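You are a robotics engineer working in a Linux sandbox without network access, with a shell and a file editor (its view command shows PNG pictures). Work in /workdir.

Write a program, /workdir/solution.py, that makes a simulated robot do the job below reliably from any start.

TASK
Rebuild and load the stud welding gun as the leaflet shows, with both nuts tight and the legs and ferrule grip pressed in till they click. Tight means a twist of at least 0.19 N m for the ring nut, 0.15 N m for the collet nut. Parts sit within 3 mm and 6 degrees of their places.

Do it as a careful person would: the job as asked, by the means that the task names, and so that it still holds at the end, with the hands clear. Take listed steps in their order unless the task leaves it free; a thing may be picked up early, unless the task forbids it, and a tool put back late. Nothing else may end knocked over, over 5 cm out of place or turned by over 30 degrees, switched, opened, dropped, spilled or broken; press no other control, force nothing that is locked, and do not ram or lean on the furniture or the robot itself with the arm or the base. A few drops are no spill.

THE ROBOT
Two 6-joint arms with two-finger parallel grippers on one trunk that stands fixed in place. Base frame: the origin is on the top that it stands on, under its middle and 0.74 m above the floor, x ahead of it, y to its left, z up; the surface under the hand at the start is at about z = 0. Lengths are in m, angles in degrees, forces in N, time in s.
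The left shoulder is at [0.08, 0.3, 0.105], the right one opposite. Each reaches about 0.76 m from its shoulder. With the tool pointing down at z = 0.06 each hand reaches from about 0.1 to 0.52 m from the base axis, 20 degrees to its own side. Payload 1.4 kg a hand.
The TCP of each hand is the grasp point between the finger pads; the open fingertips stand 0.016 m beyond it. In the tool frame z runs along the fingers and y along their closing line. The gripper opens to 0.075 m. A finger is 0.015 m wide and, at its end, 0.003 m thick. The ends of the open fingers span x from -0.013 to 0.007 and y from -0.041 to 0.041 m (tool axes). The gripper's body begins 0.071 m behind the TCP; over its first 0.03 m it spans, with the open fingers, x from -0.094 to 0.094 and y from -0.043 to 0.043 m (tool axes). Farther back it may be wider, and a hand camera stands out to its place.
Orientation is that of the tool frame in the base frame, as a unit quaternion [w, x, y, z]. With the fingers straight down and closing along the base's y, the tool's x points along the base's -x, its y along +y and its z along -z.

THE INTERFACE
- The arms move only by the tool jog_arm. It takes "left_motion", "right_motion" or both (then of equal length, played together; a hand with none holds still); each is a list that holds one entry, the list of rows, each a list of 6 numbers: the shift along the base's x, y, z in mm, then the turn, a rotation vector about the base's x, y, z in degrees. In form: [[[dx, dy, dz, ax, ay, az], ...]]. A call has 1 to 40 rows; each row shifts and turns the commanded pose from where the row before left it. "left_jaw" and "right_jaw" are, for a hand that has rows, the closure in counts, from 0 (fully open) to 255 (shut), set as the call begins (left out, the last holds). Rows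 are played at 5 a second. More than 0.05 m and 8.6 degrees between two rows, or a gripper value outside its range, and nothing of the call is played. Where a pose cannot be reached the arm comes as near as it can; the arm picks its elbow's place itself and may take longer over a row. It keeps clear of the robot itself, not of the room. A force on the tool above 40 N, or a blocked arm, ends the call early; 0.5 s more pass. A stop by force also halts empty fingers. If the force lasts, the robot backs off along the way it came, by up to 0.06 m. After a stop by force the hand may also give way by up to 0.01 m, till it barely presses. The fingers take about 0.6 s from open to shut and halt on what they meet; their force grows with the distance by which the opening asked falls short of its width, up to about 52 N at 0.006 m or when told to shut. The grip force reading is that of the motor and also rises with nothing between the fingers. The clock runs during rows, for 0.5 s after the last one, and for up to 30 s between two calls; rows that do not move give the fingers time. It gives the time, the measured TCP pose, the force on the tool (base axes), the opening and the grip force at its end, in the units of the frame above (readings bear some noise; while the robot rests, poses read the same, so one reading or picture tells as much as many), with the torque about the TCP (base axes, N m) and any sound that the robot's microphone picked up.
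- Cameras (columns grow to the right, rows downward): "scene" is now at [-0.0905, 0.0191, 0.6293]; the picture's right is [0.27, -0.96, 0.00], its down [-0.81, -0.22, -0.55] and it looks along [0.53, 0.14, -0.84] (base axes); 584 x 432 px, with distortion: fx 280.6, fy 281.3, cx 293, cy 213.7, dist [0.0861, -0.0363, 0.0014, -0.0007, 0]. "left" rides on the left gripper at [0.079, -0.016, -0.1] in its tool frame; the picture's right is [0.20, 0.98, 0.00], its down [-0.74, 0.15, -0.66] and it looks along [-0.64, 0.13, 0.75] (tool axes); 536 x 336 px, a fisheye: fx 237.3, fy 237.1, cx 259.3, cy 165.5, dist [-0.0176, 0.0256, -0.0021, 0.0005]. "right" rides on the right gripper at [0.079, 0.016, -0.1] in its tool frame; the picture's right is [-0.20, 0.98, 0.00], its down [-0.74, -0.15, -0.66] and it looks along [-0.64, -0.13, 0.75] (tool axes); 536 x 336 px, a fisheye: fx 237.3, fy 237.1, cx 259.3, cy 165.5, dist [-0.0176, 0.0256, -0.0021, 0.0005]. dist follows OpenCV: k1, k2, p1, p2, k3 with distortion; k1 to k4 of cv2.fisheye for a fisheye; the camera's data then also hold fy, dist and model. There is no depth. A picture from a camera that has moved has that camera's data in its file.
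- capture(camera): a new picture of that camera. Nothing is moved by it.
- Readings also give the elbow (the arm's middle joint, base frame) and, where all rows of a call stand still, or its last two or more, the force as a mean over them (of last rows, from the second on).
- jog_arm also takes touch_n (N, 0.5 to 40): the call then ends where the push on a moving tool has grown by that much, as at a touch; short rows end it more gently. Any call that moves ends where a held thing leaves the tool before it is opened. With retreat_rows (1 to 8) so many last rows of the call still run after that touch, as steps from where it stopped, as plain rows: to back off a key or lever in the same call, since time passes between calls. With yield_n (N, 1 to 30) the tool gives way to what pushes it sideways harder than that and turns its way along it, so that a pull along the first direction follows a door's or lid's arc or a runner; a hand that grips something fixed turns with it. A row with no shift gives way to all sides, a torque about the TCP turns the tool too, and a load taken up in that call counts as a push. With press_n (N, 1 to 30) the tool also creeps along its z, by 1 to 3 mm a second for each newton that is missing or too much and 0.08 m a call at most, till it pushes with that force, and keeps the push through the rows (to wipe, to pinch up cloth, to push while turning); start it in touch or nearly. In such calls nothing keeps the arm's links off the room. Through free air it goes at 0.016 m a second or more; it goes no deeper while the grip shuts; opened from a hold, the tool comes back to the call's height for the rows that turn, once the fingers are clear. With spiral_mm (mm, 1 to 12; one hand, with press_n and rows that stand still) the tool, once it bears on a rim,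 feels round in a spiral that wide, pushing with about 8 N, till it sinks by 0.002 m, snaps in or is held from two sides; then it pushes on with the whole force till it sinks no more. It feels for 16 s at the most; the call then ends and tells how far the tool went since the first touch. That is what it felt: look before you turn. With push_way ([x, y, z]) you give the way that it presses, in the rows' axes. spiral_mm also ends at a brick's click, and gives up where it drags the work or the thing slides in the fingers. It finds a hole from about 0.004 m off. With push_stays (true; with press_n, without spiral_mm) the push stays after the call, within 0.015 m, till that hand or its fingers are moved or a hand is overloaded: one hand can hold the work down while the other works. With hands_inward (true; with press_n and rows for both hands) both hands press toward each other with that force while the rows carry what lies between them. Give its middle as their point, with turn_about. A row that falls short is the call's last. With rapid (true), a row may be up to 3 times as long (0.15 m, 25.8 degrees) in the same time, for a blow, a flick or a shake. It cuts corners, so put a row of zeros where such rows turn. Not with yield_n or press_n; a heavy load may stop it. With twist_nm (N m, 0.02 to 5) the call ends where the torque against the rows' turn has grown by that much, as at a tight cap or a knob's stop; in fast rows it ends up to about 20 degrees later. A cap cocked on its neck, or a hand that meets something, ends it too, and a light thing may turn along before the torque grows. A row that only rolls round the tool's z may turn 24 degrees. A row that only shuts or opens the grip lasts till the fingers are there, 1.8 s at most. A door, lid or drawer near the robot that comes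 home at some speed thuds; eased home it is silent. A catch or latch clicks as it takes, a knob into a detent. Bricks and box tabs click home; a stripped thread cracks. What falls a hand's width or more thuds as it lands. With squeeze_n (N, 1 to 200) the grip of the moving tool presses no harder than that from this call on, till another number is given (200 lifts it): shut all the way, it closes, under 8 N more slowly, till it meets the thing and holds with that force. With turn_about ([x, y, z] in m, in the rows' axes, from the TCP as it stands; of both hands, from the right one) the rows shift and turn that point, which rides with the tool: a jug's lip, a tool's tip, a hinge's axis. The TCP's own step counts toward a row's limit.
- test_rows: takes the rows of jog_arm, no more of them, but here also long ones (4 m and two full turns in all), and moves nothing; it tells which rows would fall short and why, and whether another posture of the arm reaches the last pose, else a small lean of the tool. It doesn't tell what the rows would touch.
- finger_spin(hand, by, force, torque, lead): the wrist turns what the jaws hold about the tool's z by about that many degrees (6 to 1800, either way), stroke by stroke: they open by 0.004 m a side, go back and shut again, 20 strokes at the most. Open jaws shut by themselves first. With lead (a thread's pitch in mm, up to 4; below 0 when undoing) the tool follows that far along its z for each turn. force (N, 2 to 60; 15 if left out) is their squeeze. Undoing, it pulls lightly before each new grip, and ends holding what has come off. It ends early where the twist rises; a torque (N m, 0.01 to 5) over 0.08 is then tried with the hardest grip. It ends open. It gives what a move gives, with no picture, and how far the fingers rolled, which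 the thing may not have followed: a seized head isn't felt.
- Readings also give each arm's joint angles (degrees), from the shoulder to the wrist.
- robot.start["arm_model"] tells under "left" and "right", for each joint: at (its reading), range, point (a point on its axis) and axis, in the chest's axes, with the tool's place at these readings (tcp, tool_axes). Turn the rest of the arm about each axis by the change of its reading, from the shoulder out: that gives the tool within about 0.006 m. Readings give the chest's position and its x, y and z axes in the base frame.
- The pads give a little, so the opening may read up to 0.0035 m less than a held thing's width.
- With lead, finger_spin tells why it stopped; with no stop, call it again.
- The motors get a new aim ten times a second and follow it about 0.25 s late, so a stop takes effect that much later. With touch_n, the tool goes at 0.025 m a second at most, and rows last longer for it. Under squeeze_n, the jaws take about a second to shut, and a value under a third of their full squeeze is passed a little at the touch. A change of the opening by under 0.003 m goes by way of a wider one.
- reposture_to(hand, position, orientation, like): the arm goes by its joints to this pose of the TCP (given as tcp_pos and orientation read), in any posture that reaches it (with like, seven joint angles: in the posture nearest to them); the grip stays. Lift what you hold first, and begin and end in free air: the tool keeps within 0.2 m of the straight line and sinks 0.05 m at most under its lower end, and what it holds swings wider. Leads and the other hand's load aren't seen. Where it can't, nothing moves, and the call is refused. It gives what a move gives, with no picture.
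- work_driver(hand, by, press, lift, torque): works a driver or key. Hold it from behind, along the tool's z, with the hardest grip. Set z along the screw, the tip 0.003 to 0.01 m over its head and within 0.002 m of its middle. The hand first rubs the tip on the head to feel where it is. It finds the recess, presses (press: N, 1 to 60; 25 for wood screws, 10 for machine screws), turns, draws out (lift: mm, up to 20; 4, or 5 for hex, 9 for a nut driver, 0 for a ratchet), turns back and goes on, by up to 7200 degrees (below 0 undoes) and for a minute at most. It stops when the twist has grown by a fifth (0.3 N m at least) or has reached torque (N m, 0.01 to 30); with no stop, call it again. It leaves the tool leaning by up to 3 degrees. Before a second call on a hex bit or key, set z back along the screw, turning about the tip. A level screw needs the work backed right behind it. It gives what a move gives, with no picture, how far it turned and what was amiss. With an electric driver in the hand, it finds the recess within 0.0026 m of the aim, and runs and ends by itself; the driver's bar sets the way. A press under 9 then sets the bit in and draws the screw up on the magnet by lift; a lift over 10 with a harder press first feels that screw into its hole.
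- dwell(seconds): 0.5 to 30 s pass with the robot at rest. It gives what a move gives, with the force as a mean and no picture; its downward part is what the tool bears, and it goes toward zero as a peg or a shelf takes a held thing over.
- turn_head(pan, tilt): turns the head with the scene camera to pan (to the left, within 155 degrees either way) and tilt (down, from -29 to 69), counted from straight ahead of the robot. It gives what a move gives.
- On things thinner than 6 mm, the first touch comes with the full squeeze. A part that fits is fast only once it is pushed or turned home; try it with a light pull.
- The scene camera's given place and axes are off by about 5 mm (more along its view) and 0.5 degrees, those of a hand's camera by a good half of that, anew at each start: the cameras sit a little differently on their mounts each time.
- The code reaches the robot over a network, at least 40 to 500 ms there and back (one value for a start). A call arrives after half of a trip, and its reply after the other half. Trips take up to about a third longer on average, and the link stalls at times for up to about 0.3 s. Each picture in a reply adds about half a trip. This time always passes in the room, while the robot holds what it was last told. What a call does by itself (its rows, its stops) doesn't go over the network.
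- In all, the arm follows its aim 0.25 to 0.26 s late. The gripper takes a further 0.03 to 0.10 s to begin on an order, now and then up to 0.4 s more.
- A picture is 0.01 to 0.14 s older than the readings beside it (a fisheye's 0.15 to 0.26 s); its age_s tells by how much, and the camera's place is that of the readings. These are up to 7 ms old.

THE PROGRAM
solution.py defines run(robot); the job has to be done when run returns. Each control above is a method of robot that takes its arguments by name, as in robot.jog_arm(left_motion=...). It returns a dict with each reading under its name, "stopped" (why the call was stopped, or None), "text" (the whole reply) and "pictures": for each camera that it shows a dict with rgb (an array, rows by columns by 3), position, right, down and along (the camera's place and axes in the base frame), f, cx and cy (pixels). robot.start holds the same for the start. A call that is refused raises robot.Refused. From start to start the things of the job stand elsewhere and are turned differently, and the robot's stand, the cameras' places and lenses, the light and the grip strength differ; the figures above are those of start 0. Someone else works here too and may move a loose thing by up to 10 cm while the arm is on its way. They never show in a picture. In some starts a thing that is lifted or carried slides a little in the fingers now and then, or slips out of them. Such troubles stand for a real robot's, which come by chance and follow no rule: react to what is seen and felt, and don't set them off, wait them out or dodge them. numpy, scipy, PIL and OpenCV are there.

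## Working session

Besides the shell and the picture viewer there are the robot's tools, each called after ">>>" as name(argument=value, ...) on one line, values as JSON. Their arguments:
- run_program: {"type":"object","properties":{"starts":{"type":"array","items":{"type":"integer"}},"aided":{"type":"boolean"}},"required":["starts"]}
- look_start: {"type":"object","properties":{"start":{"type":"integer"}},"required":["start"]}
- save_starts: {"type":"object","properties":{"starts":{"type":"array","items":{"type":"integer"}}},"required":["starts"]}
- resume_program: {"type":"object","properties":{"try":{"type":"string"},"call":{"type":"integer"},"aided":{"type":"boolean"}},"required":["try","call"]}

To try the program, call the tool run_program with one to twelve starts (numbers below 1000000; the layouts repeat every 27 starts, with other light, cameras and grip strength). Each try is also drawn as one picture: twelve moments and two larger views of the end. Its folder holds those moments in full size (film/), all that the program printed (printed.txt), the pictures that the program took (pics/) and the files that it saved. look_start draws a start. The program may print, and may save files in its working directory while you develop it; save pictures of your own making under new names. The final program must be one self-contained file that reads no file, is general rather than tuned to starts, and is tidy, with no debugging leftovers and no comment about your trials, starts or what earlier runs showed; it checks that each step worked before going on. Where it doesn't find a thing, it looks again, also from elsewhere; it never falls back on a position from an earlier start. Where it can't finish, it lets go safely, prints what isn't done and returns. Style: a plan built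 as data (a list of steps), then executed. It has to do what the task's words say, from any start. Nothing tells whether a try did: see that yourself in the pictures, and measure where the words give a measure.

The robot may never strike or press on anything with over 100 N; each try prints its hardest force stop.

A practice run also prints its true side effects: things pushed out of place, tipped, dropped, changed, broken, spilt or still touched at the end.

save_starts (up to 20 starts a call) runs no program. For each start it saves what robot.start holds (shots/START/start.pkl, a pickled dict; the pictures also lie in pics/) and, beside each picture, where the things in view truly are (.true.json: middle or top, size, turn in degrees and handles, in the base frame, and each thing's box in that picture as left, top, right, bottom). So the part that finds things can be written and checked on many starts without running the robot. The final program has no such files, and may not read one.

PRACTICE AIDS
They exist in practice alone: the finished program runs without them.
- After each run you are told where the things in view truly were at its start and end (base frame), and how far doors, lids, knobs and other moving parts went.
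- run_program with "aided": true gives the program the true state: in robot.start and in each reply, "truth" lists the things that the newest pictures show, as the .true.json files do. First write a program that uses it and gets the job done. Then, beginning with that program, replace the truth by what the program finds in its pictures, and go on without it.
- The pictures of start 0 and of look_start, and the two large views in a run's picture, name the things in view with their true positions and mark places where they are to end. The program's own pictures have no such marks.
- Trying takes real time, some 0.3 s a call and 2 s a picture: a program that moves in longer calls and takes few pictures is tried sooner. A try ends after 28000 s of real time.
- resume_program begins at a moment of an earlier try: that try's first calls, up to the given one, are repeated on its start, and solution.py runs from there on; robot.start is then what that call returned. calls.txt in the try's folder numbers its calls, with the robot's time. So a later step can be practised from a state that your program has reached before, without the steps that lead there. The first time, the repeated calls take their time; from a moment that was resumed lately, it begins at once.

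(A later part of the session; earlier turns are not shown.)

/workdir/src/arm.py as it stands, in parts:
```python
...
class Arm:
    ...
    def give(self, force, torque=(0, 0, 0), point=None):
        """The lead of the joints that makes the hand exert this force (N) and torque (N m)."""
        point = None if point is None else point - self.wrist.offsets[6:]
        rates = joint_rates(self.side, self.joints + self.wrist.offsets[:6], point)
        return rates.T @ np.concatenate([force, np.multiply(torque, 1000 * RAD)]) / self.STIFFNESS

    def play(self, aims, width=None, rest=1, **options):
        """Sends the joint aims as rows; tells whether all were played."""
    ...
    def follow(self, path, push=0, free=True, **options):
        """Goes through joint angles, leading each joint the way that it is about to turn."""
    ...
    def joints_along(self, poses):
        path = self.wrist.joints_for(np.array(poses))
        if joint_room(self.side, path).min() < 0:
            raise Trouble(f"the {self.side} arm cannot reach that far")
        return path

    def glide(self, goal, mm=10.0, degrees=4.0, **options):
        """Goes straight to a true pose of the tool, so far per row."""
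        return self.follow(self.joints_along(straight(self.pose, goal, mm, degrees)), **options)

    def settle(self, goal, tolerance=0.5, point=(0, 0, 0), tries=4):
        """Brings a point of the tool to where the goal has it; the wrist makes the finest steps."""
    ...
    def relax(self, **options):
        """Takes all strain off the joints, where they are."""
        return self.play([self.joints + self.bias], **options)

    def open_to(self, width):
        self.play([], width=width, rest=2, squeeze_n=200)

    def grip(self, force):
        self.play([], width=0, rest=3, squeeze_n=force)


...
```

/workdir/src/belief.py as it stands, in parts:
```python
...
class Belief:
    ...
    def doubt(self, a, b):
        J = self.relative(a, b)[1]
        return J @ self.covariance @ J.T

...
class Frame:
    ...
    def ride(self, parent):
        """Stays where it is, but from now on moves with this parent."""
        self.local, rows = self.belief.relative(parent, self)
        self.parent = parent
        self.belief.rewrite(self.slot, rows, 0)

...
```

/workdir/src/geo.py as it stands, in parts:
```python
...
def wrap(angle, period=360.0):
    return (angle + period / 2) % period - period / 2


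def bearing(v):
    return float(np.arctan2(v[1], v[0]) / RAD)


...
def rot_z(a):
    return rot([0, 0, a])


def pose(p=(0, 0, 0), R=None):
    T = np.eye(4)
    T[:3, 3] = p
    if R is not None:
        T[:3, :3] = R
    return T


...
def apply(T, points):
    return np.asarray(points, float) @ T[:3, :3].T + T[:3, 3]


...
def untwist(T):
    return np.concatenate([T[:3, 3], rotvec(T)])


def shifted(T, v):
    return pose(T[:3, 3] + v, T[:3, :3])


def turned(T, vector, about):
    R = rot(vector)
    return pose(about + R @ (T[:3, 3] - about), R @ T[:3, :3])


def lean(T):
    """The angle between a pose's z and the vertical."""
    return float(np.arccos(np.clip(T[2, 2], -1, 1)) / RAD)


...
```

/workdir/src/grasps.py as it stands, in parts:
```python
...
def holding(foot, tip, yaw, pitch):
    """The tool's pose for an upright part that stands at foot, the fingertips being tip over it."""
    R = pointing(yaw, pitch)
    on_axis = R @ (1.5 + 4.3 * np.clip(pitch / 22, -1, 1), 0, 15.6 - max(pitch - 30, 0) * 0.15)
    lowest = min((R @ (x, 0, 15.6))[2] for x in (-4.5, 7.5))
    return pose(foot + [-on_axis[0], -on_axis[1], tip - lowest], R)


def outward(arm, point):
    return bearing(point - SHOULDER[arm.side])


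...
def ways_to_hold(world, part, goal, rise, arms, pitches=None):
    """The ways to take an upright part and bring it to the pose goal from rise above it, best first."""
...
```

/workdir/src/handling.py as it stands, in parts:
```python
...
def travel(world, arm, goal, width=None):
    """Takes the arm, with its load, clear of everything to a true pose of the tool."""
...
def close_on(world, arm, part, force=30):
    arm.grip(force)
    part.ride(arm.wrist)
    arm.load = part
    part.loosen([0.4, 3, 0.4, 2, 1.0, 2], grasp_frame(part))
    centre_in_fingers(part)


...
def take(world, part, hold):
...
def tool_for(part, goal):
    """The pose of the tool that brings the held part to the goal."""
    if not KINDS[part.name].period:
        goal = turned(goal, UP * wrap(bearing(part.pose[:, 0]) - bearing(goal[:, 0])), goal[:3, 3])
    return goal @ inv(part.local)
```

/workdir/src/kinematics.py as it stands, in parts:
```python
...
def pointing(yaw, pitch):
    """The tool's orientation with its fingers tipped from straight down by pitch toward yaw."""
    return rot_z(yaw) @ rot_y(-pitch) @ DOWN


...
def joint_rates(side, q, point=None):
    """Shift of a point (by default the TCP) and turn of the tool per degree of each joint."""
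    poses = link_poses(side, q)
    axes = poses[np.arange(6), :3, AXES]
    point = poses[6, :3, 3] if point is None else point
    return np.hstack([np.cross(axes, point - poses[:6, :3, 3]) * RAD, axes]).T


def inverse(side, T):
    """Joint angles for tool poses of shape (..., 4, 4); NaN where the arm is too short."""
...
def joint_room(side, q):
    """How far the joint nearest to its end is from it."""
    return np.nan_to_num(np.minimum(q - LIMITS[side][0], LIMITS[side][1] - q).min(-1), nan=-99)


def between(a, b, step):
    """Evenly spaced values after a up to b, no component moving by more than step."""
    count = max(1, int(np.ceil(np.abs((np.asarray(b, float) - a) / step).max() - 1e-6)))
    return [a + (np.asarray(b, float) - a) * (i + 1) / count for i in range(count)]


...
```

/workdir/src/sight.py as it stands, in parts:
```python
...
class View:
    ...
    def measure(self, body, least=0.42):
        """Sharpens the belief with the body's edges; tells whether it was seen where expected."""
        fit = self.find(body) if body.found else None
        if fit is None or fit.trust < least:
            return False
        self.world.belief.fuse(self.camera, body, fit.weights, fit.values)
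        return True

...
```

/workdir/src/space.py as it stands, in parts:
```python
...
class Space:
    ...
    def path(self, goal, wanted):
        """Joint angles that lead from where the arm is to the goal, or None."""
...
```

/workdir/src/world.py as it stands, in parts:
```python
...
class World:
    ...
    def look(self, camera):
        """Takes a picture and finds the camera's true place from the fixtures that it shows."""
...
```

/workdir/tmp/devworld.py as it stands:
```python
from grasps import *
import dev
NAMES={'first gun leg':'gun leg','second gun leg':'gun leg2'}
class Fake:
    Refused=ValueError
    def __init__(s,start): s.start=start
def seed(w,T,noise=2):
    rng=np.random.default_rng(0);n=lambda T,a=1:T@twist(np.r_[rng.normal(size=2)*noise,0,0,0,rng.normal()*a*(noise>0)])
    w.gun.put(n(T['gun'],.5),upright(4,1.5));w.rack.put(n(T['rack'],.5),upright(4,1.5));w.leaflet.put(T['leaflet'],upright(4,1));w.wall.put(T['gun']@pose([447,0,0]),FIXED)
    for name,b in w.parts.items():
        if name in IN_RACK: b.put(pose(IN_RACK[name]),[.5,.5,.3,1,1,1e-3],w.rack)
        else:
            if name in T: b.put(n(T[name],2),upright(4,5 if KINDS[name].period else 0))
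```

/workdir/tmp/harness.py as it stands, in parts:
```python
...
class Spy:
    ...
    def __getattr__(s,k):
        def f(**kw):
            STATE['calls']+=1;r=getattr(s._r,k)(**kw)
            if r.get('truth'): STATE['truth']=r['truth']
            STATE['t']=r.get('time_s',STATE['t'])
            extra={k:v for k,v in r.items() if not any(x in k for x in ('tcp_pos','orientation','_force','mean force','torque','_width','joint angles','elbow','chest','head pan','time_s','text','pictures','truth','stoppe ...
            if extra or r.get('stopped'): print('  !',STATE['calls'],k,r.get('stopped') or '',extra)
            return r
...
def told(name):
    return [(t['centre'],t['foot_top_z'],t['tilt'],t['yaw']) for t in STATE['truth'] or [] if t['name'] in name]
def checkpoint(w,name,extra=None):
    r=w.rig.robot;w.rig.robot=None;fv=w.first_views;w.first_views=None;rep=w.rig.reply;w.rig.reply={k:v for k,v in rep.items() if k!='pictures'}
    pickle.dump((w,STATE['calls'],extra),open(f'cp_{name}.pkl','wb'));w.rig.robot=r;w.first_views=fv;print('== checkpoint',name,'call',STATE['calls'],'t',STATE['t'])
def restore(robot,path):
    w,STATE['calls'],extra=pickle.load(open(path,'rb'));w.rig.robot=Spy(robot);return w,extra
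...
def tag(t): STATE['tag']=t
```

```bash
cd /workdir; cat > tmp/t.py <<'E'
from devworld import *
np.set_printoptions(precision=1,suppress=True,linewidth=170)
for z in (117,135,160,175,190,215,240):
  print('tip z',z)
  for r in (230,270,300,340,400,450):
    row=[]
    for p in (0,5,10,15,20,25,30,40):
        ys=np.arange(-150,151,5.)
        q=inverse('left',np.array([holding(SHOULDER['left']*[1,1,0]+[r,0,z],0,y,p) for y in ys]))
        ok=joint_room('left',q)>3
        row.append('%d:%s'%(p,'%d..%d'%(ys[ok].min(),ys[ok].max()) if ok.any() else '-'))
    print('  r',r,' '.join('%-14s'%x for x in row))
E
./py tmp/t.py; sed -i "s/'stops so far','taken')/'stops so far','taken','pictures taken')/" tmp/harness.py; grep -n "extra=" tmp/harness.py | head -2; cat runs/011_start14/calls.txt | tail -2; ls runs/011_start14
```

```text
tip z 117
  r 230 0:-125..125    5:-120..120    10:-115..115   15:-110..110   20:-100..100   25:-95..95     30:-90..90     40:-80..80    
  r 270 0:-120..120    5:-120..120    10:-115..115   15:-110..110   20:-100..100   25:-95..95     30:-90..90     40:-85..85    
  r 300 0:-120..120    5:-120..120    10:-115..115   15:-110..110   20:-100..100   25:-95..95     30:-90..90     40:-85..85    
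  r 340 0:-120..120    5:-115..115    10:-115..115   15:-100..100   20:-95..95     25:-90..90     30:-90..90     40:-85..85    
  r 400 0:-120..120    5:-            10:-80..80     15:-80..80     20:-80..80     25:-80..80     30:-80..80     40:-80..80    
  r 450 0:-            5:-            10:-           15:-50..50     20:-65..65     25:-70..70     30:-70..70     40:-75..75    
tip z 135
  r 230 0:-125..125    5:-115..115    10:-100..100   15:-95..95     20:-90..90     25:-85..85     30:-80..80     40:-75..75    
  r 270 0:-120..120    5:-120..120    10:-105..105   15:-95..95     20:-90..90     25:-85..85     30:-85..85     40:-80..80    
  r 300 0:-120..120    5:-120..120    10:-100..100   15:-95..95     20:-90..90     25:-85..85     30:-85..85     40:-80..80    
  r 340 0:-120..120    5:-105..105    10:-90..90     15:-85..85     20:-85..85     25:-85..85     30:-80..80     40:-80..80    
  r 400 0:-            5:-            10:-50..50     15:-65..65     20:-70..70     25:-75..75     30:-75..75     40:-75..75    
  r 450 0:-            5:-            10:-           15:-20..20     20:-50..50     25:-60..60     30:-65..65     40:-70..70    
tip z 160
  r 230 0:-            5:-55..55      10:-70..70     15:-70..70     20:-70..70     25:-70..70     30:-70..70     40:-65..65    
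  r 270 0:-            5:-55..55      10:-70..70     15:-75..75     20:-75..75     25:-75..75     30:-75..75     40:-70..70    
  r 300 0:-            5:-35..35      10:-70..70     15:-75..75     20:-75..75     25:-75..75     30:-75..75     40:-75..75    
  r 340 0:-            5:-            10:-55..55     15:-65..65     20:-70..70     25:-70..70     30:-75..75     40:-75..75    
  r 400 0:-            5:-            10:-           15:-40..40     20:-55..55     25:-65..65     30:-65..65     40:-70..70    
  r 450 0:-            5:-            10:-           15:-           20:-30..30     25:-50..50     30:-55..55     40:-65..65    
tip z 175
  r 230 0:-            5:-            10:-45..45     15:-55..55     20:-60..60     25:-65..65     30:-65..65     40:-60..60    
  r 270 0:-            5:-            10:-45..45     15:-60..60     20:-65..65     25:-65..65     30:-65..65     40:-65..65    
  r 300 0:-            5:-            10:-40..40     15:-60..60     20:-65..65     25:-65..65     30:-70..70     40:-70..70    
  r 340 0:-            5:-            10:-10..10     15:-50..50     20:-60..60     25:-65..65     30:-65..65     40:-70..70    
  r 400 0:-            5:-            10:-           15:-10..10     20:-45..45     25:-55..55     30:-60..60     40:-65..65    
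  r 450 0:-            5:-            10:-           15:-           20:-           25:-40..40     30:-50..50     40:-60..60    
tip z 190
  r 230 0:-            5:-            10:-           15:-40..40     20:-50..50     25:-55..55     30:-55..55     40:-60..60    
  r 270 0:-            5:-            10:-           15:-45..45     20:-55..55     25:-60..60     30:-60..60     40:-65..65    
  r 300 0:-            5:-            10:-           15:-40..40     20:-55..55     25:-60..60     30:-60..60     40:-65..65    
  r 340 0:-            5:-            10:-           15:-30..30     20:-50..50     25:-60..60     30:-60..60     40:-65..65    
  r 400 0:-            5:-            10:-           15:-           20:-30..30     25:-50..50     30:-55..55     40:-65..65    
  r 450 0:-            5:-            10:-           15:-           20:-           25:-25..25     30:-45..45     40:-55..55    
tip z 215
  r 230 0:-            5:-            10:-           15:-           20:-25..25     25:-40..40     30:-45..45     40:-50..50    
  r 270 0:-            5:-            10:-           15:-           20:-35..35     25:-45..45     30:-50..50     40:-55..55    
  r 300 0:-            5:-            10:-           15:-           20:-35..35     25:-45..45     30:-50..50     40:-60..60    
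  r 340 0:-            5:-            10:-           15:-           20:-25..25     25:-45..45     30:-50..50     40:-60..60    
  r 400 0:-            5:-            10:-           15:-           20:-           25:-30..30     30:-45..45     40:-55..55    
  r 450 0:-            5:-            10:-           15:-           20:-           25:-           30:-30..30     40:-50..50    
tip z 240
  r 230 0:-            5:-            10:-           15:-           20:-           25:-20..20     30:-30..30     40:-45..45    
  r 270 0:-            5:-            10:-           15:-           20:-           25:-25..25     30:-40..40     40:-50..50    
  r 300 0:-            5:-            10:-           15:-           20:-           25:-25..25     30:-40..40     40:-50..50    
  r 340 0:-            5:-            10:-           15:-           20:-           25:-25..25     30:-40..40     40:-50..50    
  r 400 0:-            5:-            10:-           15:-           20:-           25:-           30:-30..30     40:-50..50    
  r 450 0:-            5:-            10:-           15:-           20:-           25:-           30:-           40:-40..40    
14:            extra={k:v for k,v in r.items() if not any(x in k for x in ('tcp_pos','orientation','_force','mean force','torque','_width','joint angles','elbow','chest','head pan','time_s','text','pictures','truth','stopped','joints allow','stops so far','taken','pictures taken'))}
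47:def checkpoint(w,name,extra=None):
62 96.2 s jog_arm
63 96.5 s capture
calls.txt
cp_piston.pkl
cp_spring.pkl
film
film.png
log.pkl
pics
printed.txt
solution.py
```

```bash
cd /workdir; cat > tmp/exp.py <<'E'
from harness import *
from handling import *
def rel(w,b): return untwist(inv(w.gun.pose)@b.pose)
def park(w,arm):
    s=1 if arm.side=='left' else -1
    travel(w,arm,pose(SHOULDER[arm.side]*[1,1,0]+rot_z(s*50)@[230,0,170],pointing(s*50,10)))
def target(w,b,xy,z,yaw=0):
    kind=KINDS[b.name];y=bearing((inv(w.gun.pose)@b.pose)[:,0])
    return tool_for(b,w.gun.pose@pose([*xy,z],rot_z(y-wrap(y-yaw,kind.period or 360))))
def bring(w,b,hold,xy,z,yaw=0):
    arm=hold.arm;kind=KINDS[b.name]
    travel(w,arm,holding(apply(w.gun.pose,[*xy,z+14]),kind.tip,hold.leave,hold.pitch))
    for dz,tol in ((14,0),(4,1),(4,.5)):
        if tol: print(' settle',arm.settle(target(w,b,xy,z+dz,yaw),tol,b.local[:3,3]))
        v=w.look(arm.side);v.measure(b);print(' hover',rel(w,b),np.sqrt(np.diag(w.belief.doubt(w.gun,b))),told(b.name))
def wrench(arm,point):
    rates=joint_rates(arm.side,arm.joints+arm.wrist.offsets[:6],point-arm.wrist.offsets[6:])
    f=np.linalg.solve(rates.T,arm.strain*arm.STIFFNESS);return np.r_[f[:3],f[3:]/1000/RAD]
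def lower(w,b,xy,z,yaw=0,mm=1.5,look=True,force=0):
    arm=w.arms[b.parent.side]
    arm.glide(target(w,b,xy,z,yaw),mm,free=False,push=arm.give([0,0,-force],point=b.position))
    print(' lowered to',z,force,rel(w,b),'F',w.rig.reply[arm.side+'_force'],wrench(arm,b.position))
    if look: w.look(arm.side).measure(b);print('   seen',rel(w,b),told(b.name))
def leave(w,b,up=25):
    arm=w.arms[b.parent.side];arm.relax();b.ride(w.gun);arm.load=None;arm.open_to(KINDS[b.name].width+7);arm.glide(shifted(arm.pose,up*UP),5)
    w.look(arm.side);print(' left',told(b.name))
E
cat > solution.py <<'E'
import sys
sys.path[:0]=['/workdir/tmp']
from exp import *
@guarded
def run(robot):
    w,_=restore(robot,'/workdir/runs/011_start14/cp_piston.pkl')
    L,R=w.arms['left'],w.arms['right']
    name='ring nut';b=w.parts[name];tag(name)
    hold=ways_to_hold(w,b,w.gun.pose@pose([0,0,116]),70,[L])[0];print(name,hold.pitch,hold.take,hold.leave)
    take(w,b,hold);print(' taken',L.width,untwist(b.local),told(name));bring(w,b,hold,(0,0),170)
    for zz in (160,140,128): lower(w,b,(0,0),zz,mm=3)
    checkpoint(w,'ring_over')
    for zz in (124,121,118,115,112): lower(w,b,(0,0),zz)
    checkpoint(w,'ring_down')
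E
```

```text
(no output)
```

>>> resume_program(try="011_start14", call=63, aided=true)

```text
start 14: the program ran to its end; ended at 141 s after 33 calls; force stops 0; side effects: sg ring is still touched; picture: runs/012_start14/film.png
truly, at the start (base frame, m): plunge spring middle [0.152, 0.125, 0.011], turned 104.0 degrees; gun piston middle [0.226, 0.306, 0.029], turned -44.0 degrees; dust bellows middle [0.328, 0.258, 0.011], turned -129.0 degrees; stud collet middle [0.329, -0.117, 0.019], turned -42.0 degrees; long weld stud middle [0.38, -0.145, 0.029], turned -90.0 degrees; foot plate middle [0.232, -0.088, 0.006], turned -7.0 degrees; ceramic ferrule middle [0.185, -0.023, 0.008], turned -165.0 degrees; ring nut middle [0.24, 0.252, 0.008], turned -91.0 degrees; collet nut middle [0.232, 0.466, 0.008], turned 163.0 degrees; gun leg middle [0.38, -0.195, 0.063], turned -90.0 degrees; gun leg middle [0.38, -0.245, 0.063], turned -90.0 degrees; ferrule grip middle [0.3, -0.347, 0.01], turned -8.0 degrees; leaflet middle [0.556, 0.392, 0.133], turned -75.0 degrees
truly, at the end (base frame, m): gun piston middle [0.33, 0.1, 0.141], turned -89.0 degrees; dust bellows middle [0.328, 0.258, 0.011], turned -129.0 degrees; stud collet middle [0.329, -0.117, 0.019], turned -42.0 degrees; long weld stud middle [0.38, -0.145, 0.029], turned -90.0 degrees; foot plate middle [0.232, -0.088, 0.006], turned -7.0 degrees; ceramic ferrule middle [0.185, -0.023, 0.008], turned -165.0 degrees; ring nut middle [0.33, 0.1, 0.128], turned -143.0 degrees; gun leg middle [0.38, -0.195, 0.063], turned -90.0 degrees; gun leg middle [0.38, -0.245, 0.063], turned -90.0 degrees; ferrule grip middle [0.3, -0.347, 0.01], turned -8.0 degrees; leaflet middle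 [0.556, 0.392, 0.133], turned -75.0 degrees
39.07 -99.23 -18.25] [([0.241, 0.252, 0.029], [0.02, 0.037], 0, -91.0)]
 hover [  -0.74    3.25  184.42    0.46   -0.78 -145.43] [0.19 0.26 0.31 0.23 0.18 0.3 ] [([0.33, 0.103, 0.192], [0.184, 0.201], 1, -143.0)]
 settle True
 hover [  -0.61    0.81  172.96    0.4    -0.05 -145.29] [0.15 0.22 0.25 0.19 0.15 0.3 ] [([0.33, 0.1, 0.181], [0.173, 0.189], 1, -143.0)]
 settle True
 hover [  -0.38   -0.61  173.7     0.07   -0.39 -145.53] [0.14 0.2  0.23 0.17 0.13 0.3 ] [([0.33, 0.099, 0.182], [0.174, 0.19], 0, -143.0)]
 lowered to 160 0 [   0.66   -0.32  157.4    -0.1     0.57 -145.6 ] F [2.1, -2.3, 2.0] [-9.32  6.55 -7.74 -1.84 -2.66  0.02]
   seen [   0.44   -0.52  157.04   -0.02    0.65 -145.67] [([0.331, 0.099, 0.165], [0.156, 0.173], 1, -143.0)]
 lowered to 140 0 [   0.27   -0.29  136.82   -0.35    0.95 -145.64] F [2.4, -1.3, 1.1] [-11.14   8.99  -8.64  -2.54  -3.16  -0.03]
   seen [   0.22   -0.24  136.79   -0.29    1.02 -145.69] [([0.331, 0.099, 0.145], [0.136, 0.153], 1, -143.0)]
 lowered to 128 0 [  -0.18    0.18  125.19   -0.23    0.72 -145.66] F [1.9, -1.9, 1.4] [-8.22  6.4  -5.73 -1.83 -2.33 -0.01]
   seen [  -0.14    0.01  125.03   -0.11    0.75 -145.7 ] [([0.33, 0.1, 0.133], [0.124, 0.142], 1, -143.0)]
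== checkpoint ring_over call 86 t 129.7
 lowered to 124 0 [  -0.09   -0.02  121.36   -0.07    0.68 -145.7 ] F [1.6, -1.1, 0.7] [-7.81  6.48 -5.46 -1.84 -2.22 -0.02]
   seen [  -0.18    0.06  121.33   -0.05    0.73 -145.68] [([0.33, 0.1, 0.129], [0.121, 0.138], 1, -143.0)]
 lowered to 121 0 [  -0.28    0.46  119.75   -0.1     0.74 -145.63] F [0.7, -1.6, 2.5] [-9.38  7.55 -7.48 -2.2  -2.69 -0.03]
   seen [  -0.32    0.36  119.88   -0.09    0.6  -145.61] [([0.33, 0.1, 0.128], [0.12, 0.136], 0, -143.0)]
 lowered to 118 0 [  -0.14    0.39  119.76    0.04    0.42 -145.6 ] F [1.8, -1.4, 4.0] [-11.21   8.35 -10.38  -2.47  -3.28   0.01]
   seen [  -0.25    0.34  119.83    0.04    0.3  -145.61] [([0.33, 0.1, 0.128], [0.12, 0.136], 0, -143.0)]
 lowered to 115 0 [  -0.6    -0.37  119.6     0.5    -0.3  -145.75] F [1.3, -1.4, 4.8] [-7.62  6.2  -9.27 -1.85 -2.34  0.02]
   seen [  -0.26    0.15  119.78    0.54   -0.34 -145.63] [([0.33, 0.1, 0.128], [0.12, 0.136], 0, -143.0)]
 lowered to 112 0 [  -0.32    0.01  119.37    0.55   -0.39 -145.65] F [0.6, -1.9, 6.7] [ -7.84   6.05 -12.79  -1.92  -2.52  -0.  ]
   seen [  -0.12    0.16  119.61    0.55   -0.42 -145.6 ] [([0.33, 0.1, 0.128], [0.12, 0.136], 0, -143.0)]
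== checkpoint ring_down call 96 t 140.5
real 32 s cpu 2 s
```

```bash
cd /workdir; cat >> tmp/exp.py <<'E'
def hand_yaw(w,arm): return wrap(bearing(-arm.pose[:,0])-outward(arm,w.gun.position))
def turn(w,b,arm,angle,force=3,lead=0,step=6,look=True,**o):
    c=b.position*[1,1,0]*0+apply(w.gun.pose,[0,0,rel(w,b)[2]]);T0=shifted(arm.pose,(c-b.position))
    poses=[shifted(turned(T0,UP*a,c),UP*lead*a/360) for a in between(0.,angle,step)]
    ok=arm.follow(arm.joints_along(poses),push=arm.give([0,0,-force],point=c),free=False,**o)
    r=w.rig.reply;print(' turned',angle,'yaw %.1f'%hand_yaw(w,arm),rel(w,b)[:3],'F',r[arm.side+'_force'],'T',r[arm.side+'_ft_torque'],'Tz %.2f'%wrench(arm,c)[5],arm.strain,end='')
    if look: w.look(arm.side);print([t[1:] for t in told(b.name)],end='')
    print();return ok
E
cat > solution.py <<'E'
import sys
sys.path[:0]=['/workdir/tmp']
from exp import *
@guarded
def run(robot):
    w,_=restore(robot,'/workdir/runs/012_start14/cp_ring_down.pkl')
    L,R=w.arms['left'],w.arms['right']
    name='ring nut';b=w.parts[name];tag(name);L.relax()
    print(hand_yaw(w,L),lean(inv(pose(R=DOWN))@L.pose))
    for k in range(4):
        while hand_yaw(w,L)>-60:
            if not turn(w,b,L,-min(40,hand_yaw(w,L)+80),force=3,lead=2): break
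            if wrench(L,b.position)[5]<-0.45: break
        if wrench(L,b.position)[5]<-0.45: break
        L.relax();b.ride(w.gun);L.load=None;L.open_to(58)
        p=b.position
        L.follow(L.joints_along([holding(p,3.5,outward(L,p)+y,15) for y in between(hand_yaw(w,L),85,7)]))
        w.look('left');L.settle(holding(b.position,3.5,outward(L,p)+85,15),1);close_on(w,L,b)
        print('regrip',L.width,rel(w,b))
    checkpoint(w,'ring_turned')
E
```

```text
(no output)
```

>>> resume_program(try="012_start14", call=96, aided=true)

```text
start 14: the program ran to its end; ended at 231 s after 51 calls; force stops 0; side effects: sg ring is still touched; picture: runs/013_start14/film.png
truly, at the start (base frame, m): plunge spring middle [0.152, 0.125, 0.011], turned 104.0 degrees; gun piston middle [0.226, 0.306, 0.029], turned -44.0 degrees; dust bellows middle [0.328, 0.258, 0.011], turned -129.0 degrees; stud collet middle [0.329, -0.117, 0.019], turned -42.0 degrees; long weld stud middle [0.38, -0.145, 0.029], turned -90.0 degrees; foot plate middle [0.232, -0.088, 0.006], turned -7.0 degrees; ceramic ferrule middle [0.185, -0.023, 0.008], turned -165.0 degrees; ring nut middle [0.24, 0.252, 0.008], turned -91.0 degrees; collet nut middle [0.232, 0.466, 0.008], turned 163.0 degrees; gun leg middle [0.38, -0.195, 0.063], turned -90.0 degrees; gun leg middle [0.38, -0.245, 0.063], turned -90.0 degrees; ferrule grip middle [0.3, -0.347, 0.01], turned -8.0 degrees; leaflet middle [0.556, 0.392, 0.133], turned -75.0 degrees
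truly, at the end (base frame, m): gun piston middle [0.33, 0.1, 0.141], turned -89.0 degrees; dust bellows middle [0.328, 0.258, 0.011], turned -129.0 degrees; stud collet middle [0.329, -0.117, 0.019], turned -42.0 degrees; long weld stud middle [0.38, -0.145, 0.029], turned -90.0 degrees; foot plate middle [0.232, -0.088, 0.006], turned -7.0 degrees; ceramic ferrule middle [0.185, -0.023, 0.008], turned -165.0 degrees; ring nut middle [0.33, 0.1, 0.126], turned 19.0 degrees; collet nut middle [0.232, 0.466, 0.008], turned 163.0 degrees; gun leg middle [0.38, -0.195, 0.063], turned -90.0 degrees; gun leg middle [0.38, -0.245, 0.063], turned -90.0 degrees; ferrule grip middle [0.3, -0.347, 0.01], turned -8.0 degrees; leaflet middle [0.556, 0.392, 0.133], turned -75.0 degrees
0.06] Tz -0.15 [ 0.02  0.76  0.33  0.5  -0.25 -0.6 ][([0.12, 0.136], 0, 177.0)]
 turned -40 yaw -79.2 [ -0.91  -0.08 119.54] F [-0.3, 0.4, 2.5] T [0.26, 0.39, 0.06] Tz -0.27 [-0.02  0.9   0.15  0.59 -0.29 -0.91][([0.119, 0.136], 0, 138.0)]
regrip 47.199999999999996 [  1.32   0.8  119.99   0.13   0.81 135.84]
 turned -40 yaw 45.0 [  2.07  -0.13 119.39] F [0.9, -1.4, 3.6] T [0.32, 0.13, 0.05] Tz -0.22 [-0.01  0.17  1.17 -0.22 -0.46 -0.64][([0.119, 0.135], 0, 98.0)]
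 turned -40 yaw 5.5 [  1.39  -1.48 119.74] F [-0.4, -0.9, 3.1] T [0.27, -0.03, 0.12] Tz -0.13 [-0.16  0.48  1.   -0.15 -0.07 -0.82][([0.119, 0.135], 0, 59.0)]
 turned -40 yaw -34.7 [  0.2   -1.48 119.09] F [-2.8, 1.5, 0.8] T [0.12, -0.18, 0.08] Tz -0.16 [-0.19  0.93  0.16  0.85  0.03 -0.43][([0.119, 0.135], 0, 19.0)]
 turned -40 yaw -74.7 [ -1.9   -0.8  119.06] F [-3.1, 1.1, 0.0] T [-0.15, -0.42, 0.05] Tz -0.16 [-0.04  0.92  0.2   0.32 -0.01 -0.35][([0.119, 0.135], 0, -22.0)]
regrip 46.199999999999996 [ -0.91  -1.54 119.52  -0.4    0.39 -24.09]
 turned -40 yaw 45.0 [ -0.71   0.02 119.16] F [0.7, -0.9, 3.0] T [0.19, 0.01, 0.06] Tz -0.26 [ 0.1   0.25  1.15 -0.73 -0.38 -0.76][([0.119, 0.135], 0, -62.0)]
 turned -40 yaw 4.8 [ -1.64   0.69 118.95] F [0.5, -1.3, 4.1] T [0.22, -0.1, 0.07] Tz -0.07 [-0.17  0.1   1.4  -1.02 -0.1  -0.37][([0.118, 0.135], 0, -103.0)]
 turned -40 yaw -35.1 [ -2.04   0.97 118.74] F [-3.2, 1.9, 0.0] T [0.0, -0.19, 0.07] Tz -0.14 [-0.06  0.81  0.38 -0.09 -0.42 -0.66][([0.118, 0.134], 0, -143.0)]
 turned -40 yaw -74.7 [ -0.32   1.36 118.41] F [-2.1, 1.9, 0.4] T [-0.03, -0.11, 0.09] Tz -0.09 [-0.31  0.77  0.37  0.12 -0.47 -0.32][([0.118, 0.134], 0, 177.0)]
regrip 46.199999999999996 [  2.33   1.31 118.86  -2.38  -1.95 176.44]
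 turned -40 yaw 45.8 [  3.52  -0.2  118.49] F [0.7, -1.3, 3.5] T [0.0, -0.03, 0.04] Tz -0.21 [-0.01  0.18  1.17  0.08 -0.47 -0.72][([0.118, 0.134], 0, 138.0)]
 turned -40 yaw 6.2 [  3.04  -2.26 118.68] F [-0.8, -0.8, 2.7] T [0.25, -0.02, 0.04] Tz -0.14 [ 0.05  0.54  0.65  0.18 -0.15 -0.84][([0.118, 0.134], 0, 98.0)]
 turned -40 yaw -34.1 [  0.2   -3.56 118.24] F [-2.6, -0.5, 1.1] T [0.02, -0.32, 0.09] Tz -0.12 [ 0.09  0.67  0.5   0.77  0.09 -0.59][([0.118, 0.134], 0, 58.0)]
 turned -40 yaw -73.6 [ -2.73  -2.17 118.18] F [-2.6, 1.1, -0.2] T [0.03, -0.11, 0.1] Tz -0.29 [ 0.    0.95  0.16  0.41  0.36 -0.9 ][([0.117, 0.134], 0, 19.0)]
regrip 47.199999999999996 [ -2.29  -3.01 118.75  -2.52   2.95  17.16]
== checkpoint ring_turned call 147 t 230.7
real 54 s cpu 3 s
```

```bash
cd /workdir; cat runs/013*/printed.txt | cut -c1-230
```

```text
-0.22692808264747555 15.334809964345022
 turned -40 yaw -40.0 [ -0.59  -0.57 119.71] F [-1.7, 1.3, 1.4] T [-0.05, 0.04, 0.06] Tz -0.15 [ 0.02  0.76  0.33  0.5  -0.25 -0.6 ][([0.12, 0.136], 0, 177.0)]
 turned -40 yaw -79.2 [ -0.91  -0.08 119.54] F [-0.3, 0.4, 2.5] T [0.26, 0.39, 0.06] Tz -0.27 [-0.02  0.9   0.15  0.59 -0.29 -0.91][([0.119, 0.136], 0, 138.0)]
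regrip 47.199999999999996 [  1.32   0.8  119.99   0.13   0.81 135.84]
 turned -40 yaw 45.0 [  2.07  -0.13 119.39] F [0.9, -1.4, 3.6] T [0.32, 0.13, 0.05] Tz -0.22 [-0.01  0.17  1.17 -0.22 -0.46 -0.64][([0.119, 0.135], 0, 98.0)]
 turned -40 yaw 5.5 [  1.39  -1.48 119.74] F [-0.4, -0.9, 3.1] T [0.27, -0.03, 0.12] Tz -0.13 [-0.16  0.48  1.   -0.15 -0.07 -0.82][([0.119, 0.135], 0, 59.0)]
 turned -40 yaw -34.7 [  0.2   -1.48 119.09] F [-2.8, 1.5, 0.8] T [0.12, -0.18, 0.08] Tz -0.16 [-0.19  0.93  0.16  0.85  0.03 -0.43][([0.119, 0.135], 0, 19.0)]
 turned -40 yaw -74.7 [ -1.9   -0.8  119.06] F [-3.1, 1.1, 0.0] T [-0.15, -0.42, 0.05] Tz -0.16 [-0.04  0.92  0.2   0.32 -0.01 -0.35][([0.119, 0.135], 0, -22.0)]
regrip 46.199999999999996 [ -0.91  -1.54 119.52  -0.4    0.39 -24.09]
 turned -40 yaw 45.0 [ -0.71   0.02 119.16] F [0.7, -0.9, 3.0] T [0.19, 0.01, 0.06] Tz -0.26 [ 0.1   0.25  1.15 -0.73 -0.38 -0.76][([0.119, 0.135], 0, -62.0)]
 turned -40 yaw 4.8 [ -1.64   0.69 118.95] F [0.5, -1.3, 4.1] T [0.22, -0.1, 0.07] Tz -0.07 [-0.17  0.1   1.4  -1.02 -0.1  -0.37][([0.118, 0.135], 0, -103.0)]
 turned -40 yaw -35.1 [ -2.04   0.97 118.74] F [-3.2, 1.9, 0.0] T [0.0, -0.19, 0.07] Tz -0.14 [-0.06  0.81  0.38 -0.09 -0.42 -0.66][([0.118, 0.134], 0, -143.0)]
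 turned -40 yaw -74.7 [ -0.32   1.36 118.41] F [-2.1, 1.9, 0.4] T [-0.03, -0.11, 0.09] Tz -0.09 [-0.31  0.77  0.37  0.12 -0.47 -0.32][([0.118, 0.134], 0, 177.0)]
regrip 46.199999999999996 [  2.33   1.31 118.86  -2.38  -1.95 176.44]
 turned -40 yaw 45.8 [  3.52  -0.2  118.49] F [0.7, -1.3, 3.5] T [0.0, -0.03, 0.04] Tz -0.21 [-0.01  0.18  1.17  0.08 -0.47 -0.72][([0.118, 0.134], 0, 138.0)]
 turned -40 yaw 6.2 [  3.04  -2.26 118.68] F [-0.8, -0.8, 2.7] T [0.25, -0.02, 0.04] Tz -0.14 [ 0.05  0.54  0.65  0.18 -0.15 -0.84][([0.118, 0.134], 0, 98.0)]
 turned -40 yaw -34.1 [  0.2   -3.56 118.24] F [-2.6, -0.5, 1.1] T [0.02, -0.32, 0.09] Tz -0.12 [ 0.09  0.67  0.5   0.77  0.09 -0.59][([0.118, 0.134], 0, 58.0)]
 turned -40 yaw -73.6 [ -2.73  -2.17 118.18] F [-2.6, 1.1, -0.2] T [0.03, -0.11, 0.1] Tz -0.29 [ 0.    0.95  0.16  0.41  0.36 -0.9 ][([0.117, 0.134], 0, 19.0)]
regrip 47.199999999999996 [ -2.29  -3.01 118.75  -2.52   2.95  17.16]
== checkpoint ring_turned call 147 t 230.7
real 54 s cpu 3 s
```

```bash
cd /workdir; cat >> tmp/exp.py <<'E'
def on_axis(w,b,z=None):
    r=inv(w.gun.pose)@b.pose;b.tie(w.gun,pose([0,0,r[2,3]],rot_z(bearing(r[:,0]))),[.3,.3,1e3,.4,.4,1e3])
def regrip(w,b,arm,yaw,pitch,force=30):
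    kind=KINDS[b.name];arm.relax();b.ride(w.gun);r=b.local;b.put(pose([0,0,r[2,3]],rot_z(bearing(r[:,0]))),[.1,.1,.5,.1,.1,1e-3],w.gun);arm.load=None;arm.open_to(kind.width+10)
    p=b.position
    arm.follow(arm.joints_along([holding(p,kind.tip,outward(arm,p)+y,pitch) for y in between(hand_yaw(w,arm),yaw,7)]))
    w.look(arm.side).measure(b);arm.settle(holding(b.position,kind.tip,outward(arm,p)+yaw,pitch),1);arm.grip(force);b.ride(arm.wrist);arm.load=b
    print('regrip',arm.width,rel(w,b))
E
cat > solution.py <<'E'
import sys
sys.path[:0]=['/workdir/tmp']
from exp import *
@guarded
def run(robot):
    w,_=restore(robot,'/workdir/runs/013_start14/cp_ring_turned.pkl')
    L,R=w.arms['left'],w.arms['right']
    name='ring nut';b=w.parts[name];tag(name);L.relax()
    print(w.rig.reply['text'])
    for k in range(8):
        regrip(w,b,L,85,15)
        while hand_yaw(w,L)>-60:
            if not turn(w,b,L,-min(80,hand_yaw(w,L)+80),force=2,lead=1.5,twist_nm=0.2): break
        else: continue
        print(w.rig.reply['text']);break
    checkpoint(w,'ring_stop')
E
```

```text
(no output)
```

>>> resume_program(try="013_start14", call=147, aided=true)

```text
start 14: the program ran to its end; ended at 308 s after 38 calls; force stops 0; side effects: sg ring is still touched; picture: runs/014_start14/film.png
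truly, at the start (base frame, m): plunge spring middle [0.152, 0.125, 0.011], turned 104.0 degrees; gun piston middle [0.226, 0.306, 0.029], turned -44.0 degrees; dust bellows middle [0.328, 0.258, 0.011], turned -129.0 degrees; stud collet middle [0.329, -0.117, 0.019], turned -42.0 degrees; long weld stud middle [0.38, -0.145, 0.029], turned -90.0 degrees; foot plate middle [0.232, -0.088, 0.006], turned -7.0 degrees; ceramic ferrule middle [0.185, -0.023, 0.008], turned -165.0 degrees; ring nut middle [0.24, 0.252, 0.008], turned -91.0 degrees; collet nut middle [0.232, 0.466, 0.008], turned 163.0 degrees; gun leg middle [0.38, -0.195, 0.063], turned -90.0 degrees; gun leg middle [0.38, -0.245, 0.063], turned -90.0 degrees; ferrule grip middle [0.3, -0.347, 0.01], turned -8.0 degrees; leaflet middle [0.556, 0.392, 0.133], turned -75.0 degrees
truly, at the end (base frame, m): gun piston middle [0.33, 0.1, 0.141], turned -89.0 degrees; dust bellows middle [0.328, 0.258, 0.011], turned -129.0 degrees; stud collet middle [0.329, -0.117, 0.019], turned -42.0 degrees; long weld stud middle [0.38, -0.145, 0.029], turned -90.0 degrees; foot plate middle [0.232, -0.088, 0.006], turned -7.0 degrees; ceramic ferrule middle [0.185, -0.023, 0.008], turned -165.0 degrees; ring nut middle [0.33, 0.1, 0.123], turned -129.0 degrees; collet nut middle [0.232, 0.466, 0.008], turned 163.0 degrees; gun leg middle [0.38, -0.195, 0.063], turned -90.0 degrees; gun leg middle [0.38, -0.245, 0.063], turned -90.0 degrees; ferrule grip middle [0.3, -0.347, 0.01], turned -8.0 degrees; leaflet middle [0.556, 0.392, 0.133], turned -75.0 degrees
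head pan, tilt: [0.9, 51.8]
regrip 47.0 [ -0.03  -0.04 117.27   0.02  -0.04  17.06]
 turned -80 yaw 5.2 [ -0.33  -0.29 116.94] F [-0.5, 0.0, 2.8] T [-0.03, -0.01, 0.07] Tz -0.16 [-0.1   0.85  0.21 -0.55 -0.45 -0.78][([0.117, 0.133], 0, -60.0)]
 turned -80 yaw -74.6 [ -0.75  -1.12 116.59] F [-1.3, 0.8, 0.2] T [0.09, 0.11, 0.04] Tz -0.21 [-0.3   0.69 -0.05  0.54  0.08 -0.53][([0.117, 0.133], 0, -140.0)]
regrip 46.9 [  -0.03   -0.03  116.55    0.03    0.01 -142.11]
 turned -80 yaw 4.8 [ -0.04  -0.67 116.21] F [0.5, -1.3, 3.3] T [0.23, -0.14, 0.08] Tz -0.10 [-0.17  0.02  1.09 -0.58 -0.19 -0.51][([0.116, 0.133], 0, 140.0)]
 turned -80 yaw -75.1 [ -0.48  -0.54 115.68] F [-4.4, 2.1, 0.3] T [-0.18, -0.35, 0.02] Tz -0.16 [-0.32  0.69 -0.04  0.45 -0.06 -0.36][([0.116, 0.132], 0, 60.0)]
regrip 45.6 [ -0.04   0.   115.9    0.03  -0.    58.25]
 turned -80 yaw 5.0 [ -0.12  -0.53 115.33] F [-0.3, -1.1, 4.8] T [0.06, -0.03, 0.06] Tz -0.13 [-0.11  0.31  1.18 -0.67 -0.37 -0.67][([0.116, 0.132], 0, -20.0)]
 turned -80 yaw -75.0 [ -0.55  -0.81 115.45] F [0.2, 0.7, 0.6] T [0.1, -0.04, 0.1] Tz -0.18 [-0.29  0.81 -0.06  0.47  0.02 -0.41][([0.116, 0.132], 0, -99.0)]
regrip 47.199999999999996 [  -0.04   -0.01  115.25    0.01    0.01 -101.24]
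  ! 184 pictures stopped in row 6 (left hand): the torque grew by the amount asked; the commanded pose is now the measured one {}
 turned -80 yaw 56.2 [  0.54   0.69 114.78] F [-0.5, 0.3, -0.8] T [-0.14, -0.03, -0.22] Tz 0.07 [-0.11 -0.04 -0.55  0.62  0.03 -0.06][([0.115, 0.131], 0, -129.0)]
time_s: 307.6
left_tcp_pos: [0.3312, 0.0997, 0.1335]
left_orientation: [0.123, -0.134, 0.983, 0.016]
left_force: [-0.5, 0.3, -0.8]
left_ft_torque: [-0.14, -0.03, -0.22]
left_width: 0.0472
left_grip_force: 30.4
left_joint angles: [36.2, 12.0, 0.0, 88.2, 70.8, 101.0, 50.8]
left_elbow: [0.1179, 0.2568, 0.3646]
right_tcp_pos: [0.2063, -0.4835, 0.1724]
right_orientation: [0.11, 0.437, 0.892, -0.033]
right_force: [0.6, -0.7, 0.5]
right_ft_torque: [0.0, -0.01, 0.0]
right_width: 0.0748
right_grip_force: 0.1
right_joint angles: [-52.9, -9.5, 0.0, 101.6, 74.9, 87.7, -0.4]
right_elbow: [0.0467, -0.2808, 0.3666]
left joints allow a turn about the tool's z of: [180.0, -60.0]
chest position: [0.0, 0.0001, 0.1048]
chest axes: [[1.0, 0.0, 0.0], [0.0, 1.0, 0.0], [0.0, 0.0, 1.0]]
head pan, tilt: [0.9, 51.8]
stopped in row 6 (left hand): the torque grew by the amount asked; the commanded pose is now the measured one
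== checkpoint ring_stop call 185 t 307.6
real 44 s cpu 2 s
```

```bash
cd /workdir; cat runs/014*/printed.txt | cut -c1-230
```

```text
time_s: 230.7
left_tcp_pos: [0.3259, 0.0959, 0.1398]
left_orientation: [0.113, -0.371, 0.921, 0.044]
left_force: [-0.6, 2.3, 0.6]
left_ft_torque: [-0.1, 0.0, 0.01]
left_width: 0.047
left_grip_force: 30.5
left_joint angles: [37.0, 13.4, 0.0, 85.0, 79.2, 103.7, 80.6]
left_elbow: [0.1262, 0.2502, 0.3616]
right_tcp_pos: [0.2063, -0.4834, 0.1723]
right_orientation: [0.11, 0.437, 0.892, -0.034]
right_force: [-0.2, -0.1, 0.0]
right_ft_torque: [0.0, 0.0, 0.04]
right_width: 0.0748
right_grip_force: 0.1
right_joint angles: [-52.9, -9.5, 0.0, 101.6, 74.9, 87.8, -0.5]
right_elbow: [0.0467, -0.2808, 0.3666]
left joints allow a turn about the tool's z of: [210.0, -30.0]
chest position: [0.0, 0.0001, 0.1048]
chest axes: [[1.0, 0.0, 0.0], [0.0, 1.0, 0.0], [0.0, 0.0, 1.0]]
head pan, tilt: [0.9, 51.8]
regrip 47.0 [ -0.03  -0.04 117.27   0.02  -0.04  17.06]
 turned -80 yaw 5.2 [ -0.33  -0.29 116.94] F [-0.5, 0.0, 2.8] T [-0.03, -0.01, 0.07] Tz -0.16 [-0.1   0.85  0.21 -0.55 -0.45 -0.78][([0.117, 0.133], 0, -60.0)]
 turned -80 yaw -74.6 [ -0.75  -1.12 116.59] F [-1.3, 0.8, 0.2] T [0.09, 0.11, 0.04] Tz -0.21 [-0.3   0.69 -0.05  0.54  0.08 -0.53][([0.117, 0.133], 0, -140.0)]
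regrip 46.9 [  -0.03   -0.03  116.55    0.03    0.01 -142.11]
 turned -80 yaw 4.8 [ -0.04  -0.67 116.21] F [0.5, -1.3, 3.3] T [0.23, -0.14, 0.08] Tz -0.10 [-0.17  0.02  1.09 -0.58 -0.19 -0.51][([0.116, 0.133], 0, 140.0)]
 turned -80 yaw -75.1 [ -0.48  -0.54 115.68] F [-4.4, 2.1, 0.3] T [-0.18, -0.35, 0.02] Tz -0.16 [-0.32  0.69 -0.04  0.45 -0.06 -0.36][([0.116, 0.132], 0, 60.0)]
regrip 45.6 [ -0.04   0.   115.9    0.03  -0.    58.25]
 turned -80 yaw 5.0 [ -0.12  -0.53 115.33] F [-0.3, -1.1, 4.8] T [0.06, -0.03, 0.06] Tz -0.13 [-0.11  0.31  1.18 -0.67 -0.37 -0.67][([0.116, 0.132], 0, -20.0)]
 turned -80 yaw -75.0 [ -0.55  -0.81 115.45] F [0.2, 0.7, 0.6] T [0.1, -0.04, 0.1] Tz -0.18 [-0.29  0.81 -0.06  0.47  0.02 -0.41][([0.116, 0.132], 0, -99.0)]
regrip 47.199999999999996 [  -0.04   -0.01  115.25    0.01    0.01 -101.24]
  ! 184 pictures stopped in row 6 (left hand): the torque grew by the amount asked; the commanded pose is now the measured one {}
 turned -80 yaw 56.2 [  0.54   0.69 114.78] F [-0.5, 0.3, -0.8] T [-0.14, -0.03, -0.22] Tz 0.07 [-0.11 -0.04 -0.55  0.62  0.03 -0.06][([0.115, 0.131], 0, -129.0)]
time_s: 307.6
left_tcp_pos: [0.3312, 0.0997, 0.1335]
left_orientation: [0.123, -0.134, 0.983, 0.016]
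left_force: [-0.5, 0.3, -0.8]
left_ft_torque: [-0.14, -0.03, -0.22]
left_width: 0.0472
left_grip_force: 30.4
left_joint angles: [36.2, 12.0, 0.0, 88.2, 70.8, 101.0, 50.8]
left_elbow: [0.1179, 0.2568, 0.3646]
right_tcp_pos: [0.2063, -0.4835, 0.1724]
right_orientation: [0.11, 0.437, 0.892, -0.033]
right_force: [0.6, -0.7, 0.5]
right_ft_torque: [0.0, -0.01, 0.0]
right_width: 0.0748
right_grip_force: 0.1
right_joint angles: [-52.9, -9.5, 0.0, 101.6, 74.9, 87.7, -0.4]
right_elbow: [0.0467, -0.2808, 0.3666]
left joints allow a turn about the tool's z of: [180.0, -60.0]
chest position: [0.0, 0.0001, 0.1048]
chest axes: [[1.0, 0.0, 0.0], [0.0, 1.0, 0.0], [0.0, 0.0, 1.0]]
head pan, tilt: [0.9, 51.8]
stopped in row 6 (left hand): the torque grew by the amount asked; the commanded pose is now the measured one
== checkpoint ring_stop call 185 t 307.6
real 44 s cpu 2 s
```

```bash
cd /workdir; cat > solution.py <<'E'
import sys
sys.path[:0]=['/workdir/tmp']
from exp import *
@guarded
def run(robot):
    w,_=restore(robot,'/workdir/runs/014_start14/cp_ring_stop.pkl')
    L,R=w.arms['left'],w.arms['right']
    name='ring nut';b=w.parts[name];tag(name);L.relax()
    for tq in (0,.1,.2,.3,.4,.5,.6,.7,.8,1,1.2,1.4,1.6,1.8,2,2.3):
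        c=b.position
        L.play([L.joints+L.bias+L.give([0,0,0],[0,0,-tq],c)],rest=3)
        r=w.rig.reply;w.look('left')
        print(tq,'yaw %.2f'%hand_yaw(w,L),'F',r['left_force'],'T',r['left_ft_torque'],'Tz %.2f'%wrench(L,c)[5],L.strain,L.width,[t[1:] for t in told(b.name)],w.rig.heard)
E
```

```text
(no output)
```

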